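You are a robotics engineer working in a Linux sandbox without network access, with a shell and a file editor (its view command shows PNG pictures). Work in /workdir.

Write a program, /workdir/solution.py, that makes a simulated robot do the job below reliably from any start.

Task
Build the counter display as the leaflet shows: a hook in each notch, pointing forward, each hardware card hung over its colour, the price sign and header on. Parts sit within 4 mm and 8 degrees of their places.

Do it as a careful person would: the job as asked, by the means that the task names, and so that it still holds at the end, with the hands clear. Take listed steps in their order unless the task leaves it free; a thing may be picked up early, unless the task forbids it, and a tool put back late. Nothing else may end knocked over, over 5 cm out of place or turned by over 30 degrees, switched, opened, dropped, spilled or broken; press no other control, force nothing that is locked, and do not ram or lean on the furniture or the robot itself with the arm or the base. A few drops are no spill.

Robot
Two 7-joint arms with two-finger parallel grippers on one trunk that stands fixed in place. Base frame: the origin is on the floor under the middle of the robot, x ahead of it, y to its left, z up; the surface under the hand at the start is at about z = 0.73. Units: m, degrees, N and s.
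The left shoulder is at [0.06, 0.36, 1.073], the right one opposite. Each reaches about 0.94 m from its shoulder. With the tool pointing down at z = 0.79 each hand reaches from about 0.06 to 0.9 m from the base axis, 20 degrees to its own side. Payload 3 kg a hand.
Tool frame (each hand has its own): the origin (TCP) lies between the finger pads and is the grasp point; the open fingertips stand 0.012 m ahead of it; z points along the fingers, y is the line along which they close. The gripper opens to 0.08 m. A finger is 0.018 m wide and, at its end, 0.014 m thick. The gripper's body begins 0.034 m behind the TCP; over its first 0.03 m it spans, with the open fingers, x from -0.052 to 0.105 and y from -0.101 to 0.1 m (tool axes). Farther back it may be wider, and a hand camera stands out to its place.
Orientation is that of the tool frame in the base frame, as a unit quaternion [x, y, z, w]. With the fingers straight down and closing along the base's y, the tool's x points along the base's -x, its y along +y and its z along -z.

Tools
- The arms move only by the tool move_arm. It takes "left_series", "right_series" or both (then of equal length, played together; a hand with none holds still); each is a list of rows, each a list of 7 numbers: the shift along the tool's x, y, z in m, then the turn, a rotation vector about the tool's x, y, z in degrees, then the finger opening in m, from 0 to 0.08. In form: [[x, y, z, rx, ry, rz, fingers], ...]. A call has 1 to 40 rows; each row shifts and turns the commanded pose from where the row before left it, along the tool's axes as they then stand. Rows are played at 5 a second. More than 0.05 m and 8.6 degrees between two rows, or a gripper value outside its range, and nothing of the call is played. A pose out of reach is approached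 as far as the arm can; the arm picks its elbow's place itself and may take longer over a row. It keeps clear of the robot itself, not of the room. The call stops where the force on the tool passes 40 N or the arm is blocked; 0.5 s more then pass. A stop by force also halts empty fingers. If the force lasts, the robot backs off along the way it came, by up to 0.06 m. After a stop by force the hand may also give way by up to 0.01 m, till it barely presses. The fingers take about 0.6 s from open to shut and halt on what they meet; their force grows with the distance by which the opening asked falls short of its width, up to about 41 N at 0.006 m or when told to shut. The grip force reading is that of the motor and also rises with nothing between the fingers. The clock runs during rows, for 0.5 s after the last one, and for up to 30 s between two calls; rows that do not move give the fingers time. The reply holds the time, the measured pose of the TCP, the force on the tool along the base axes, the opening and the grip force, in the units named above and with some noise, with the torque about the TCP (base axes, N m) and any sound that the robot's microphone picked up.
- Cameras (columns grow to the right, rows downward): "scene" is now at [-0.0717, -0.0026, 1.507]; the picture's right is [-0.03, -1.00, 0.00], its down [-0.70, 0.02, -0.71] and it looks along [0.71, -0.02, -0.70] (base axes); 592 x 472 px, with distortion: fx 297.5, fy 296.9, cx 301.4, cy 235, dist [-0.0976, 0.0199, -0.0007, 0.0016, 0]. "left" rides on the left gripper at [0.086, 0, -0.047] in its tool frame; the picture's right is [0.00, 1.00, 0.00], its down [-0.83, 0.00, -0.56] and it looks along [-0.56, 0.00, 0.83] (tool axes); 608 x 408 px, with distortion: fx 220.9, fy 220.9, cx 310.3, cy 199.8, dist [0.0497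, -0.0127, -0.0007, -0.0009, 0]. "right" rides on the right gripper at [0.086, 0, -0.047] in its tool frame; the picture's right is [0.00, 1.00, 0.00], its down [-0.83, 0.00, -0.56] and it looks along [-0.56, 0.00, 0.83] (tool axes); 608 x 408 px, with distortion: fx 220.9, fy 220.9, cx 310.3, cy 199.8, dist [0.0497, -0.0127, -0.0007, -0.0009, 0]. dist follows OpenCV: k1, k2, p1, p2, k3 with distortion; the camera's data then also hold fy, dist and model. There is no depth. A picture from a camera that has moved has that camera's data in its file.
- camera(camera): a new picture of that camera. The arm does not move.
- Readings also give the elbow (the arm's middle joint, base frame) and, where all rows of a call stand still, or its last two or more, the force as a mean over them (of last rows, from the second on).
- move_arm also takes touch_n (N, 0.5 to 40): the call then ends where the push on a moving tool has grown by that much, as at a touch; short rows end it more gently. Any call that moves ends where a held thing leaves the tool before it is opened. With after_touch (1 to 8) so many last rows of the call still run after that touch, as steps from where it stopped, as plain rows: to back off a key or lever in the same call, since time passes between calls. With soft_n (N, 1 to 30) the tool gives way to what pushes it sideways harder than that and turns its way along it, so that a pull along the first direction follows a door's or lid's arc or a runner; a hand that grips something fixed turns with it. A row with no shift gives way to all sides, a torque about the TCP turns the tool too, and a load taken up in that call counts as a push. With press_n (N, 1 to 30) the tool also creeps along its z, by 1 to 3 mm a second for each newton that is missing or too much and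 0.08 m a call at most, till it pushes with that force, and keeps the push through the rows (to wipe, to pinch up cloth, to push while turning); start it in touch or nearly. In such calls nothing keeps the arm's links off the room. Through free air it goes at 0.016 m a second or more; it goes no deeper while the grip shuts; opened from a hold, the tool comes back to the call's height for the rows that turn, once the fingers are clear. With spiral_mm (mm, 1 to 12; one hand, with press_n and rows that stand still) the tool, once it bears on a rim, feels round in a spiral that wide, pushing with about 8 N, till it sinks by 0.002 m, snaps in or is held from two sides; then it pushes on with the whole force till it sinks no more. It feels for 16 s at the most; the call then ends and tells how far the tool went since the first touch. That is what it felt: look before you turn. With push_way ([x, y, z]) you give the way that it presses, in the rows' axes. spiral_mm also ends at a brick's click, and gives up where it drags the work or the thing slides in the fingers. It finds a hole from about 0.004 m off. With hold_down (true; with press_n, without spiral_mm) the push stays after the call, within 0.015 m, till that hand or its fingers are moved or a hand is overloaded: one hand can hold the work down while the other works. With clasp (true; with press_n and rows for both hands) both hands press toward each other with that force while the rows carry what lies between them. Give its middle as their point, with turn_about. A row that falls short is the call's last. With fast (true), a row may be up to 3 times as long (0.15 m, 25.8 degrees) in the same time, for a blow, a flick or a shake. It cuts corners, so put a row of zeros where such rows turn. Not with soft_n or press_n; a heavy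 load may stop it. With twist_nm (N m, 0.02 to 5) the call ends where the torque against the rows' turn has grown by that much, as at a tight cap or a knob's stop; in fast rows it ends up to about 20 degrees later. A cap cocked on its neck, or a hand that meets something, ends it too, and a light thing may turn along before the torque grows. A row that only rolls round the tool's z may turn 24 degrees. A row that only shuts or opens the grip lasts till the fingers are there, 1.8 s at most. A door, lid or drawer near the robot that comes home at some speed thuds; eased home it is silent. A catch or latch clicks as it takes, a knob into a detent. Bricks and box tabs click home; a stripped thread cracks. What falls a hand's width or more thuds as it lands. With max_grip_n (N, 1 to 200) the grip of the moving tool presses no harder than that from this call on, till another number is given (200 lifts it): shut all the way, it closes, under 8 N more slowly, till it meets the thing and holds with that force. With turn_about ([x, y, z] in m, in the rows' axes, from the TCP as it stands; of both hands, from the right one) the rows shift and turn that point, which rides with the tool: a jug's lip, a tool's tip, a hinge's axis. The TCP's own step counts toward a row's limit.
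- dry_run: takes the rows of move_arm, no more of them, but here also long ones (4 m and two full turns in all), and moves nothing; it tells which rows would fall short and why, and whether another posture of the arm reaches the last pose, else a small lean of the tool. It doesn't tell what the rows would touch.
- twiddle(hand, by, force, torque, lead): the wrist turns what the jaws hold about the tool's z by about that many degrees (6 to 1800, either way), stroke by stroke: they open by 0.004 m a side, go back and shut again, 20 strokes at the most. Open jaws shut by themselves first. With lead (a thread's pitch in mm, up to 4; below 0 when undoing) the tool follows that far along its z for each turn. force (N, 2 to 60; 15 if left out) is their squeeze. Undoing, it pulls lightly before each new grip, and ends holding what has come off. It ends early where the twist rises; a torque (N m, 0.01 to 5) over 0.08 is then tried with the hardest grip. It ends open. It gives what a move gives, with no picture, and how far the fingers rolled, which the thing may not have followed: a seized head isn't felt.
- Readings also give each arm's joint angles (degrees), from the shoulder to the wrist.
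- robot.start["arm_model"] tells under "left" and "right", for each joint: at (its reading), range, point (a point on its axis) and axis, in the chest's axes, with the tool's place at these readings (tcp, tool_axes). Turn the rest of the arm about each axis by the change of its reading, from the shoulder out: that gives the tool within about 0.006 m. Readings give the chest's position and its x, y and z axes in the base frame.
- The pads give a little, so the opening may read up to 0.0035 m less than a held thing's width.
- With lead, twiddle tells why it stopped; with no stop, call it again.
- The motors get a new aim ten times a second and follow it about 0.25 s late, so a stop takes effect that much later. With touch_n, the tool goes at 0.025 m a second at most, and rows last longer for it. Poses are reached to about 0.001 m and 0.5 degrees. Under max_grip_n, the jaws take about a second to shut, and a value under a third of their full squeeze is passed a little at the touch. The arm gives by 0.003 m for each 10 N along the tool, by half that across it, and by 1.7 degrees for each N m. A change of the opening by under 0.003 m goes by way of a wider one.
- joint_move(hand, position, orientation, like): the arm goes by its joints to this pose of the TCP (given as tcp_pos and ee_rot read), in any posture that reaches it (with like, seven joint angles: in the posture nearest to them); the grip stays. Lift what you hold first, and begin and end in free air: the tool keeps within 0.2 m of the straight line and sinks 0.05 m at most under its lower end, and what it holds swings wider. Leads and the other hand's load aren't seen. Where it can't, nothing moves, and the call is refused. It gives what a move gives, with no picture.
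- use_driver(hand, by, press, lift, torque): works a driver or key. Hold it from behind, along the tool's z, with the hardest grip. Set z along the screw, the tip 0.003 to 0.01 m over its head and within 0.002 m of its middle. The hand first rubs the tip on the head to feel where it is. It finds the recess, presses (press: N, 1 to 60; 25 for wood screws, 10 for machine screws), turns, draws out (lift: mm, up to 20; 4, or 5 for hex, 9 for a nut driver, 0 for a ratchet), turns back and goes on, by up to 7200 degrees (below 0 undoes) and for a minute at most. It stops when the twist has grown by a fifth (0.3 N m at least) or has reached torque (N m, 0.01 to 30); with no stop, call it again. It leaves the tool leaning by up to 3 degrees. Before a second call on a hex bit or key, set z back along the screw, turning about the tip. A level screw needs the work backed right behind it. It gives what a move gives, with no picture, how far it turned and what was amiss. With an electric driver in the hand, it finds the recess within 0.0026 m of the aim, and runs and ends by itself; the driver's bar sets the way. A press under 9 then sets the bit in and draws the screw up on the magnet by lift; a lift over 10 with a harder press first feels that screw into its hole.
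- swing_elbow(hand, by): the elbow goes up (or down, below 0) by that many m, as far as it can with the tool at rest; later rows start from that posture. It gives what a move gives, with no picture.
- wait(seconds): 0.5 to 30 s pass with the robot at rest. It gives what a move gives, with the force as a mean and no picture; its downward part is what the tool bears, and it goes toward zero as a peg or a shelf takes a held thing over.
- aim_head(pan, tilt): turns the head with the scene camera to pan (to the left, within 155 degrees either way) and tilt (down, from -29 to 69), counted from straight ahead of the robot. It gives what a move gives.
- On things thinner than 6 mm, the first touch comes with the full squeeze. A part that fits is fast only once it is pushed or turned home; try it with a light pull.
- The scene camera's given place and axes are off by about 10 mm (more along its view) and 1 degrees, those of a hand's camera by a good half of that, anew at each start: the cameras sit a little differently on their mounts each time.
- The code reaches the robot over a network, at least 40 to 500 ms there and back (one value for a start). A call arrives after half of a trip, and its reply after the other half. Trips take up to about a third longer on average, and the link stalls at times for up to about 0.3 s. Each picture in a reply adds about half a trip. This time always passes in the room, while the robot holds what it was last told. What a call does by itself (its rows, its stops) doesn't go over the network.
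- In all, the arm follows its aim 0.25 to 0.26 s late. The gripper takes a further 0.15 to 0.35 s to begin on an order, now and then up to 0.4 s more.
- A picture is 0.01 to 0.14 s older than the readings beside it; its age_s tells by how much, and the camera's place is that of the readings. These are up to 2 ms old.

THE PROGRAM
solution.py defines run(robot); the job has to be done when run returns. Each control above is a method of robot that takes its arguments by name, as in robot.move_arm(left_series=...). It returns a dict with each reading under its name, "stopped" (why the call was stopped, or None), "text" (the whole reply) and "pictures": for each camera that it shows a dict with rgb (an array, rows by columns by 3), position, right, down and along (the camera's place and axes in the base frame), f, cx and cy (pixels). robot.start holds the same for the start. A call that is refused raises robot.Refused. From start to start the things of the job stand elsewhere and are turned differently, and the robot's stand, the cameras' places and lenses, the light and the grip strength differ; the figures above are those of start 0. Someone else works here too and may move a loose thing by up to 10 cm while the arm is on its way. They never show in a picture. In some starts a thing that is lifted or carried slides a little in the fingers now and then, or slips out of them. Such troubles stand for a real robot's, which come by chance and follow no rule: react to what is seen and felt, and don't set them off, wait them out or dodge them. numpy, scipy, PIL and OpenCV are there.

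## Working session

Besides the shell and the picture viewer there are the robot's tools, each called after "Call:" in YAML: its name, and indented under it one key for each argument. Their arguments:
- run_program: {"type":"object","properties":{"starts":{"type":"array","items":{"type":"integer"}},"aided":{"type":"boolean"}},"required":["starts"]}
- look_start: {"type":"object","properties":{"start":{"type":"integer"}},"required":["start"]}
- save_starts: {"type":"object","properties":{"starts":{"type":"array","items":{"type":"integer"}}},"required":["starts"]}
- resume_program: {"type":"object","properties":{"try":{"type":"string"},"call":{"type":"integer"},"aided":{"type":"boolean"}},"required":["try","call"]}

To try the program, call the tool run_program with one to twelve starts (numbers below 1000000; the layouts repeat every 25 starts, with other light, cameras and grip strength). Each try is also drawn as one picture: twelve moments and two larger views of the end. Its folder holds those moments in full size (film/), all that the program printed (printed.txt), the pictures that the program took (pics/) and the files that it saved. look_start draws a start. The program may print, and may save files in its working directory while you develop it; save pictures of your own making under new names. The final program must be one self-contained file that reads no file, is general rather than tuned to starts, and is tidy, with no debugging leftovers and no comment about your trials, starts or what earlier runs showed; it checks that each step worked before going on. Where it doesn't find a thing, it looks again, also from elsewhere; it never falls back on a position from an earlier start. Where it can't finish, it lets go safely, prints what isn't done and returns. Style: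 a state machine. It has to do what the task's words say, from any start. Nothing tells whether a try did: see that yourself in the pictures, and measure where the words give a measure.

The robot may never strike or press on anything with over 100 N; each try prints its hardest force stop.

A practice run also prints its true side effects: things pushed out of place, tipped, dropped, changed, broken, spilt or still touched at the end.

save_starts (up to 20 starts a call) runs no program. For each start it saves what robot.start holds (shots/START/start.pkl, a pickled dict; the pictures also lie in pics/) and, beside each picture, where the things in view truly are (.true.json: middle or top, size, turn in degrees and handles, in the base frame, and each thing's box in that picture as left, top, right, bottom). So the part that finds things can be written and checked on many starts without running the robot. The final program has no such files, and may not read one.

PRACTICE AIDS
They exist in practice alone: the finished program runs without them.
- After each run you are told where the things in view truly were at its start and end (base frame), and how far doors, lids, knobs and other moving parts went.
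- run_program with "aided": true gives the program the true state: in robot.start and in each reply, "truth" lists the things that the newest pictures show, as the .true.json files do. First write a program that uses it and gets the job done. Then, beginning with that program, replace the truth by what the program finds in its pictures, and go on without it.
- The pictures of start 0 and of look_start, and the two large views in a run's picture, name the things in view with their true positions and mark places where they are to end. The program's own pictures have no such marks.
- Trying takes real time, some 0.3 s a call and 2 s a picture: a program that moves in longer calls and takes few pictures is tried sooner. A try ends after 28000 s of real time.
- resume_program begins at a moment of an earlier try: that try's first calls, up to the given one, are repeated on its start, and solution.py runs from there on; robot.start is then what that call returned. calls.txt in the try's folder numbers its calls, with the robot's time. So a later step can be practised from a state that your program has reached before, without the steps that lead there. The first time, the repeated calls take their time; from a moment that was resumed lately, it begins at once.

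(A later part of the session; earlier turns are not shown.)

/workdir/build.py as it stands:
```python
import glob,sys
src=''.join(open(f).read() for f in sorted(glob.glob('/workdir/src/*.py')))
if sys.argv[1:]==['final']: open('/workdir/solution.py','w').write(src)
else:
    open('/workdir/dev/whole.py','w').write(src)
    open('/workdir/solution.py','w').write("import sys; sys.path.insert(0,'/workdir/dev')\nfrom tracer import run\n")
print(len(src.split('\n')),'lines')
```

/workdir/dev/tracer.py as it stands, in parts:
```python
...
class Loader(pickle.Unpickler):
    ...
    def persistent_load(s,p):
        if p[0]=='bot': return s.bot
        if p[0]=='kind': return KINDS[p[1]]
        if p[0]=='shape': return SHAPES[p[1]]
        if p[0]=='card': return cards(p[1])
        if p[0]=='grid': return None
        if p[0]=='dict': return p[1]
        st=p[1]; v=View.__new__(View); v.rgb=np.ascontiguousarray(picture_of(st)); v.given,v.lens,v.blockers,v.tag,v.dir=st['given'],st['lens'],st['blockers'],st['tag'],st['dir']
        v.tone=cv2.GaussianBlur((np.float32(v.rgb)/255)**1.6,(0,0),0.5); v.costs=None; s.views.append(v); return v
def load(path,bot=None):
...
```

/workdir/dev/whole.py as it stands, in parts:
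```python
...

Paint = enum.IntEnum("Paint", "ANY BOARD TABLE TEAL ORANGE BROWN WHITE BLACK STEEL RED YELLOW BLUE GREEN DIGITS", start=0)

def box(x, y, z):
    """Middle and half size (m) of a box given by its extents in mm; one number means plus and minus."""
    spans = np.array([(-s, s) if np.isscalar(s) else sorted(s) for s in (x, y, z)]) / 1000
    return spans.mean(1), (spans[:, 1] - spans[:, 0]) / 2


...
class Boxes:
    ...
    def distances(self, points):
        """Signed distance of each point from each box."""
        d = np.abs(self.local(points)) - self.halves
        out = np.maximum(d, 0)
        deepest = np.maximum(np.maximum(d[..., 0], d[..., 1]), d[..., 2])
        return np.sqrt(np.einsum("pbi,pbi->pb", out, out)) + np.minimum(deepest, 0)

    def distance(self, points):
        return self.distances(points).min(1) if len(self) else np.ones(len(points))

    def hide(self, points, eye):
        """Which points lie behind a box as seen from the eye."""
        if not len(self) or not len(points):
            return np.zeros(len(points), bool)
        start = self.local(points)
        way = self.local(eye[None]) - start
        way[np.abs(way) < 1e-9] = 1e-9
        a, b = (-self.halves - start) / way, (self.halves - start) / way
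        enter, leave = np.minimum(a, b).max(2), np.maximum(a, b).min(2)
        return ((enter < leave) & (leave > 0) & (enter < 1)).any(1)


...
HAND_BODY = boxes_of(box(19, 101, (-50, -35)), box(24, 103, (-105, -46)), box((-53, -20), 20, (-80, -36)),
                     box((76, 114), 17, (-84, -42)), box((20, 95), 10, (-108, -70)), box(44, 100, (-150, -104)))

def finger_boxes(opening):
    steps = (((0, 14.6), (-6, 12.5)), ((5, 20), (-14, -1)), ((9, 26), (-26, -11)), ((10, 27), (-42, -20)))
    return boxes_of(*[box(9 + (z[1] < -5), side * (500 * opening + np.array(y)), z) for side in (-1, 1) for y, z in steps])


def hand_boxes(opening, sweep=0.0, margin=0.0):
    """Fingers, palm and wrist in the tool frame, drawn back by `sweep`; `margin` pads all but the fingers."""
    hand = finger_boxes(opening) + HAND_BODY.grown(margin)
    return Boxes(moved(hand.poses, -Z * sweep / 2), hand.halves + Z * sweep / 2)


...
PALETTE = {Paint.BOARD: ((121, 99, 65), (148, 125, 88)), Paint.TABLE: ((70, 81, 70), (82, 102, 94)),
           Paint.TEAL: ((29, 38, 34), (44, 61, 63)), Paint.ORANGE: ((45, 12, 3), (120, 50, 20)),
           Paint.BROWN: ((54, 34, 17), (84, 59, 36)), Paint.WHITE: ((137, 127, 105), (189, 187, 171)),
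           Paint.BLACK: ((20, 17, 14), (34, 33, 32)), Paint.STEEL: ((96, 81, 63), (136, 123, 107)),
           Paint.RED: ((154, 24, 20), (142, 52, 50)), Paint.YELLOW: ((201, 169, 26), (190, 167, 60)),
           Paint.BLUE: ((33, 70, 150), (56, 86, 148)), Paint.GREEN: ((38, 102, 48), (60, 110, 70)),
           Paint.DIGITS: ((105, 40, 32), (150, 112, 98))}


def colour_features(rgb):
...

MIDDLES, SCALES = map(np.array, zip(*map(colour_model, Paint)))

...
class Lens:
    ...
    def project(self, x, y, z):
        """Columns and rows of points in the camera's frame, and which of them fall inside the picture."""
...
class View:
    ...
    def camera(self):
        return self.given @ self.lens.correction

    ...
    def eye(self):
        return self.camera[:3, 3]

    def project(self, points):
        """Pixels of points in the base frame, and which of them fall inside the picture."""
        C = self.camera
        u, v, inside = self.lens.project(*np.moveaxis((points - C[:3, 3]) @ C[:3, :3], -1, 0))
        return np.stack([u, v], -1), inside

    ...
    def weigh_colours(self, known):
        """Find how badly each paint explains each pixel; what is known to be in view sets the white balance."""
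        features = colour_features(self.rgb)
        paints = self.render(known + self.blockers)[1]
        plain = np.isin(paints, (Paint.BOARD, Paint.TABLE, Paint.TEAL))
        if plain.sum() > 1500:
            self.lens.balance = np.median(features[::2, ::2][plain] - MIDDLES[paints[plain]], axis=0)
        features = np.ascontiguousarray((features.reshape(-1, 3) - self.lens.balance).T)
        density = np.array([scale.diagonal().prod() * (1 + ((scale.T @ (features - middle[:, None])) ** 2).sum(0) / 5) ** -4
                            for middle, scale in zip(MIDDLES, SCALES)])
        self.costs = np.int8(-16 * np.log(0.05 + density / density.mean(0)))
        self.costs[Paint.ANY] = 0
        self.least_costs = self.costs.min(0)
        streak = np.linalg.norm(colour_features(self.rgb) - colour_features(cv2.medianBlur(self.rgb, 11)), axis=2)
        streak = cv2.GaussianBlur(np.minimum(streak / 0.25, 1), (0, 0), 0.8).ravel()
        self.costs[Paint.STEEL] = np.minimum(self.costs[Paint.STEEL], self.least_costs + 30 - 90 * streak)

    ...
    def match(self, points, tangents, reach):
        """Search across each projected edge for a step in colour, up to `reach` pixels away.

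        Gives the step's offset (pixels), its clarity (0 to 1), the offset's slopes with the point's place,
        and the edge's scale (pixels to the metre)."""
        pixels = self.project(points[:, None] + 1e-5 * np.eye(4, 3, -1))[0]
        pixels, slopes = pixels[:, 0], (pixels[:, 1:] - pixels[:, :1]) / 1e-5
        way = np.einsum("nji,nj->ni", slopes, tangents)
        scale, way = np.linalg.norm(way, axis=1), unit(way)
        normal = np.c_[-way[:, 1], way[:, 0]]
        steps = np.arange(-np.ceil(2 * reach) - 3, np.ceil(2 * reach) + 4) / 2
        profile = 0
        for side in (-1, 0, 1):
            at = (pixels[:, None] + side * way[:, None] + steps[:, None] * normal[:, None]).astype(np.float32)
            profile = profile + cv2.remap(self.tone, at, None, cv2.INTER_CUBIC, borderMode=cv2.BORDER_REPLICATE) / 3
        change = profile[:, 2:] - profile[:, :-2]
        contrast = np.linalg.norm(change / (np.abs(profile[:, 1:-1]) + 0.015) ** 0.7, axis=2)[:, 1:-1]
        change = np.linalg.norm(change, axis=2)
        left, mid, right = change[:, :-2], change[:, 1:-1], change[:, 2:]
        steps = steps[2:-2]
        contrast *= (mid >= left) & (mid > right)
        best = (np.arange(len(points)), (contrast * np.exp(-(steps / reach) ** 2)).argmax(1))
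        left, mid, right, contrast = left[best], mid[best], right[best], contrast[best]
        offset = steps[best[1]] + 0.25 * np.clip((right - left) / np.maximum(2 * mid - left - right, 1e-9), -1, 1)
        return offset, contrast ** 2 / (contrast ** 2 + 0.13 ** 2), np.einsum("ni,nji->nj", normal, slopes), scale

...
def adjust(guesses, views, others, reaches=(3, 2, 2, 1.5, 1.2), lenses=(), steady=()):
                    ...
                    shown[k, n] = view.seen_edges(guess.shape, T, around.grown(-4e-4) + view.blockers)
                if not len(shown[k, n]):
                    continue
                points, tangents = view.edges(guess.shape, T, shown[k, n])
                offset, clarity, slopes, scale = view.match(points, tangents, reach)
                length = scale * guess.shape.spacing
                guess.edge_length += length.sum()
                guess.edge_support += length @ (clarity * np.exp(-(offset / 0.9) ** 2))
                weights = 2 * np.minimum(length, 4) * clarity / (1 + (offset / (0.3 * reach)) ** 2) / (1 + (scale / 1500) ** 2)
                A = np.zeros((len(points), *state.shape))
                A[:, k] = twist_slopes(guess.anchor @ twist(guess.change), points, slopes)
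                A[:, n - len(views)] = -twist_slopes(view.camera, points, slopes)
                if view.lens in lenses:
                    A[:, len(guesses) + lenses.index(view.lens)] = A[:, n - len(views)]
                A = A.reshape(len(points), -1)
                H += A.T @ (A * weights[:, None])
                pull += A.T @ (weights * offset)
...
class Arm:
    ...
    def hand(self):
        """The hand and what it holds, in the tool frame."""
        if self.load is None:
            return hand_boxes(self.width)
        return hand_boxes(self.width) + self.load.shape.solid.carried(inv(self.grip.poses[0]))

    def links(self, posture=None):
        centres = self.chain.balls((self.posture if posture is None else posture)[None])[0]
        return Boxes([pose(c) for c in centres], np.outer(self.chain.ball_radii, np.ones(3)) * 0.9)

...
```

View /workdir/v/a.png

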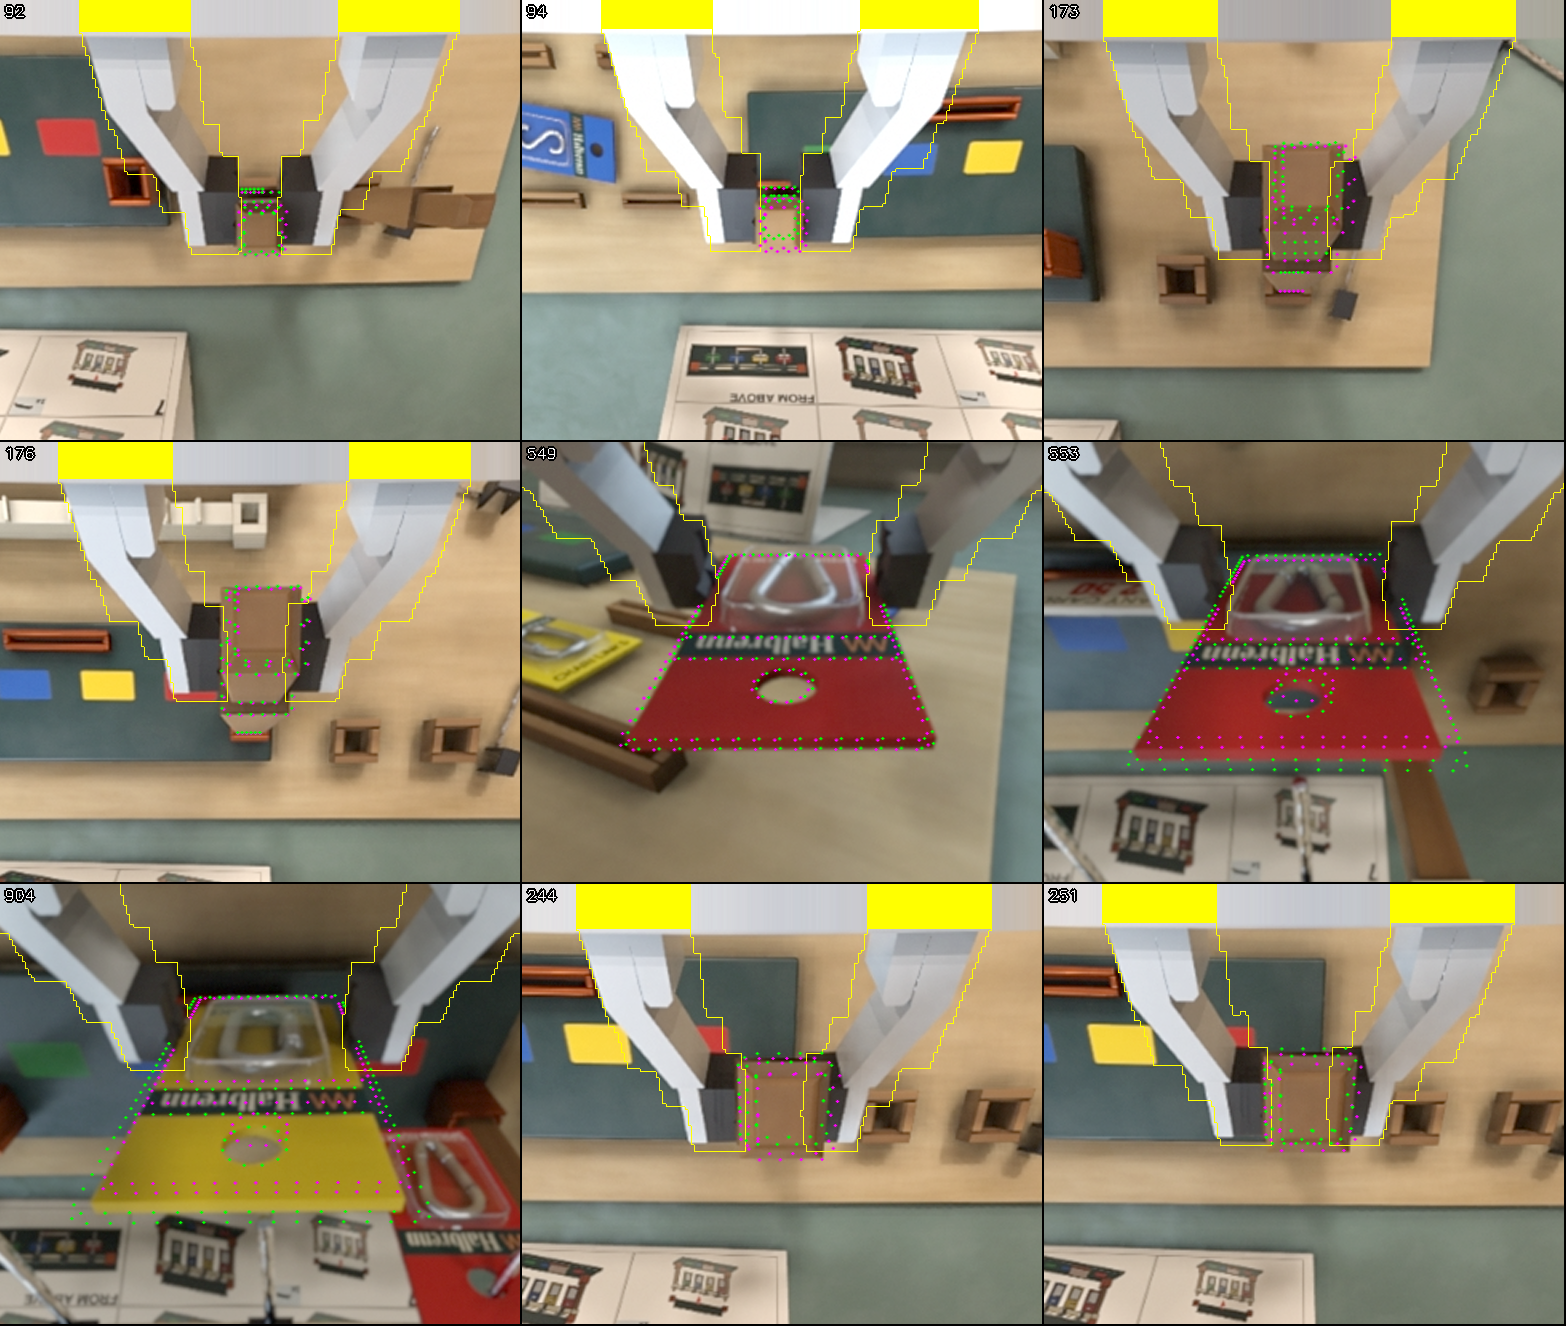

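```bash
cd /workdir && cp -r src /tmp/src_bak6 && sed -n 76,82p runs/011_start19/moves.txt | cut -c1-200; grep -n '^7[6-9] \|^8[89] \|^9[0-7] ' runs/011_start19/moves.txt | cut -c1-170; cat dev/f4.py; python - <<'E'
p='src/c_shape.py'; s=open(p).read()
s=s.replace('YELLOW BLUE GREEN DIGITS", start=0)','YELLOW BLUE GREEN DIGITS ROBOT",\n                     start=0)')
s=s.replace('''        return self.distances(points).min(1) if len(self) else np.ones(len(points))
''','''        if not len(self) or not len(points):
            return np.ones(len(points))
        return np.concatenate([self.distances(some).min(1) for some in np.array_split(points, 1 + len(points) * len(self) // 100000)])
''')
open(p,'w').write(s)
p='src/d_kit.py'; s=open(p).read()
s=s.replace("box(44, 100, (-150, -104)))","box(44, 100, (-150, -104)),\n                     paint=Paint.ROBOT)")
s=s.replace("for side in (-1, 1) for y, z in steps])","for side in (-1, 1) for y, z in steps],\n                    paint=Paint.ROBOT)")
s=s.replace("hand.halves + Z * sweep / 2)","hand.halves + Z * sweep / 2, hand.paints)")
open(p,'w').write(s)
p='src/g_arm.py'; s=open(p).read()
s=s.replace("np.outer(self.chain.ball_radii, np.ones(3)) * 0.9)","np.outer(self.chain.ball_radii, np.ones(3)) * 0.9, Paint.ROBOT)")
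open(p,'w').write(s)
p='src/e_view.py'; s=open(p).read()
s=s.replace("zip(*map(colour_model, Paint))","zip(*map(colour_model, (Paint.ANY, *PALETTE)))")
s=s.replace('''        self.least_costs = self.costs.min(0)
''','''        self.least_costs = self.costs.min(0)
        self.costs = np.vstack([self.costs, self.least_costs])
''')
s=s.replace('''        """Search across each projected edge for a step in colour, up to `reach` pixels away.

        Gives the step's offset (pixels), its clarity (0 to 1), the offset's slopes with the point's place,
        and the edge's scale (pixels to the metre)."""
        pixels = self.project(points[:, None] + 1e-5 * np.eye(4, 3, -1))[0]
        pixels, slopes = pixels[:, 0], (pixels[:, 1:] - pixels[:, :1]) / 1e-5
''','''        """Search across each projected edge for a step in colour, up to `reach` pixels away; close by, pixels count less.

        Gives the step's offset (pixels), its clarity (0 to 1), the offset's slopes with the point's place,
        and the edge's scale (pixels to the metre)."""
        zoom = np.maximum(NEAR / ((points - self.eye) @ self.camera[:3, 2]), 1)[:, None, None]
        pixels = self.project(points[:, None] + 1e-5 * np.eye(4, 3, -1))[0]
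        pixels, slopes = pixels[:, 0], (pixels[:, 1:] - pixels[:, :1]) / 1e-5 / zoom
''')
s=s.replace("at = (pixels[:, None] + side * way[:, None] + steps[:, None] * normal[:, None]).astype(np.float32)","at = np.float32(pixels[:, None] + zoom * (side * way[:, None] + steps[:, None] * normal[:, None]))")
s=s.replace(" / (1 + (offset / (0.3 * reach)) ** 2) / (1 + (scale / 1500) ** 2)"," / (1 + (offset / (0.3 * reach)) ** 2)").replace("weights = 2 * np.minimum(length, 4)","weights = 1.6 * np.minimum(length, 4)")
s=s.replace("Paint.DIGITS: ((105, 40, 32), (150, 112, 98))}\n","Paint.DIGITS: ((105, 40, 32), (150, 112, 98))}\nNEAR = 0.17\n")
open(p,'w').write(s)
p='dev/tracer.py'; s=open(p).read()
s=s.replace("v.costs=None; s.views","v.costs=None; v.blockers.paints[v.blockers.paints==0]=Paint.ROBOT; s.views")
open(p,'w').write(s)
E
python build.py; python -c "
import sys; sys.path.insert(0,'dev')
from whole import *
print([p.name for p in (Paint.ANY,*PALETTE)]==[p.name for p in Paint][:-1])"
```

```text
115 t262 joint_move right  [754.  108.5 923.4] F [-0.1, -0.4, 1.0] [0.02, -0.03, 0.0] w 26.5  
117 t265 joint_move right  [695.3 161.4 864.4] F [0.3, -0.3, -0.2] [0.01, 0.01, -0.01] w 26.5  
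119 t268 joint_move right  [697.5  78.2 876. ] F [0.7, 0.3, 0.7] [0.05, -0.01, 0.04] w 26.5  
121 t277 joint_move right  [774.6 110.6 921. ] F [-0.7, -0.5, -0.7] [-0.03, -0.01, 0.01] w 26.5  
123 t280 move_arm right 9 [747.  111.8 949.6] F [-0.5, 0.6, -0.3] [0.0, -0.03, -0.01] w 26.5  
124 t281 joint_move right  [754.1 108.3 923.8] F [-0.1, -0.7, -0.6] [-0.02, 0.04, 0.0] w 26.5  
126 t284 joint_move right  [695.5 160.5 864.9] F [-0.4, 0.4, 0.0] [-0.01, 0.04, 0.0] w 26.5  
48:76 t186 move_arm right 9 [ 723.2 -193.6  797.5] F [0.3, -0.2, 0.5] [0.01, -0.02, 0.0] w 22.2  
49:78 t188 move_arm right 6 [ 714.6 -194.5  778. ] F [0.4, -1.6, 3.8] [0.0, -0.07, -0.05] w 21.8  
50:79 t190 move_arm right 5 [ 714.5 -194.4  778.2] F [-0.1, 0.9, 0.3] [-0.03, -0.01, 0.02] w 22.4 stopped in row 4 (right hand): the force on the tool changed by as muc 
56:89 t214 move_arm right 9 [ 721.7 -126.3  797. ] F [-0.8, 0.0, 0.3] [-0.03, 0.0, 0.03] w 22.5  
57:91 t216 move_arm right 6 [ 711.5 -127.2  777.1] F [-0.1, -0.4, 0.4] [-0.01, -0.01, 0.02] w 22.5  
58:92 t218 move_arm right 4 [ 710.7 -127.1  771.9] F [-1.3, 0.3, 0.3] [0.01, 0.05, 0.0] w 22.5  
59:93 t219 move_arm right 1 [ 710.1 -127.5  772.9] F [-0.3, 0.8, 0.6] [-0.02, 0.01, -0.01] w 22.5  
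60:94 t220 move_arm right 1 [ 710.  -127.4  772.1] F [-0.8, -0.3, 0.6] [0.0, 0.01, 0.0] w 22.5  
61:95 t221 move_arm right 1 [ 709.9 -127.2  772.6] F [0.9, -0.2, -0.6] [0.0, 0.0, 0.01] w 22.5  
62:96 t222 move_arm right 1 [ 709.8 -127.   772.3] F [-0.1, 0.0, 0.4] [0.04, 0.02, 0.0] w 13.5  
63:97 t225 move_arm right 13 [ 709.7 -126.8  823.6] F [-0.2, 0.1, -0.5] [0.03, -0.01, 0.01] w 13.5  
from f2 import *
def find_leaflet(w,V):
    g=Finder(w,w.leaflet,V).leaflet(); w.leaflet.pose=g.pose; return g
def err(tw,p):
    c=[q for q in tw.parts if q.name==p.name and q.pose is not None]
    if not c: return 'no truth',999
    q=min(c,key=lambda q:np.linalg.norm(q.middle-p.middle))
    d=(p.middle-q.middle)*1000; a=min(gap(q.pose@t,p.pose)[1] for t in p.kind.twins)*(abs(p.pose[2,:3]).max()>0.99)
    if p.kind is CARD: a=min(a,180-a)
    if p.kind is HOOK and abs(q.pose[2,1])>0.9: a=0; d=d*0.2
    return '%s %.0fdeg'%(d.round(1),a),np.linalg.norm(d)+a/3
VERB=os.environ.get('VERB')
if __name__=='__main__':
  for n in ([int(a) for a in sys.argv[1:]] or NUMS):
    tw,w,V=ready(n); t0=time.time(); g=find_leaflet(w,V); print(n,'leaflet %.2f'%(g.edge_support/g.edge_length)); ims=[]
    for p in w.parts:
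        t=time.time(); F=Finder(w,p,V); seeds=F.seeds(10); t1=time.time(); g=F.search(seeds)
        if g is None: print('  ',p.name,'none',len(seeds)); continue
        p.pose=g.pose; e,bad=err(tw,p)
        if bad>4 or VERB: print('   %-12s gain/area %.2f area %5.0f edge %.2f doubt %.2f up %s %s %.1f+%.1fs'%(p.name,g.gain/g.area,g.area,g.edge_support/max(g.edge_length,1),1000*g.doubt(p.shape.corners),p.pose[2,:3].round(2),e,t1-t,time.time()-t1),'<<<' if bad>4 else '',flush=True)
        for s,_ in F.best_sights(p.pose,2): ims.append(overlay2(s.view,[(p.shape,p.pose)],3 if p.kind in(HOOK,CARD,PRICE) else 1,(260,260)))
    mont(ims,7,'/workdir/v/f%d.png'%n); pickle.dump((w.board,w.leaflet.pose,[p.pose for p in w.parts]),open('/workdir/dev/lay%d.pkl'%(n%25),'wb'))
2400 lines
True
```

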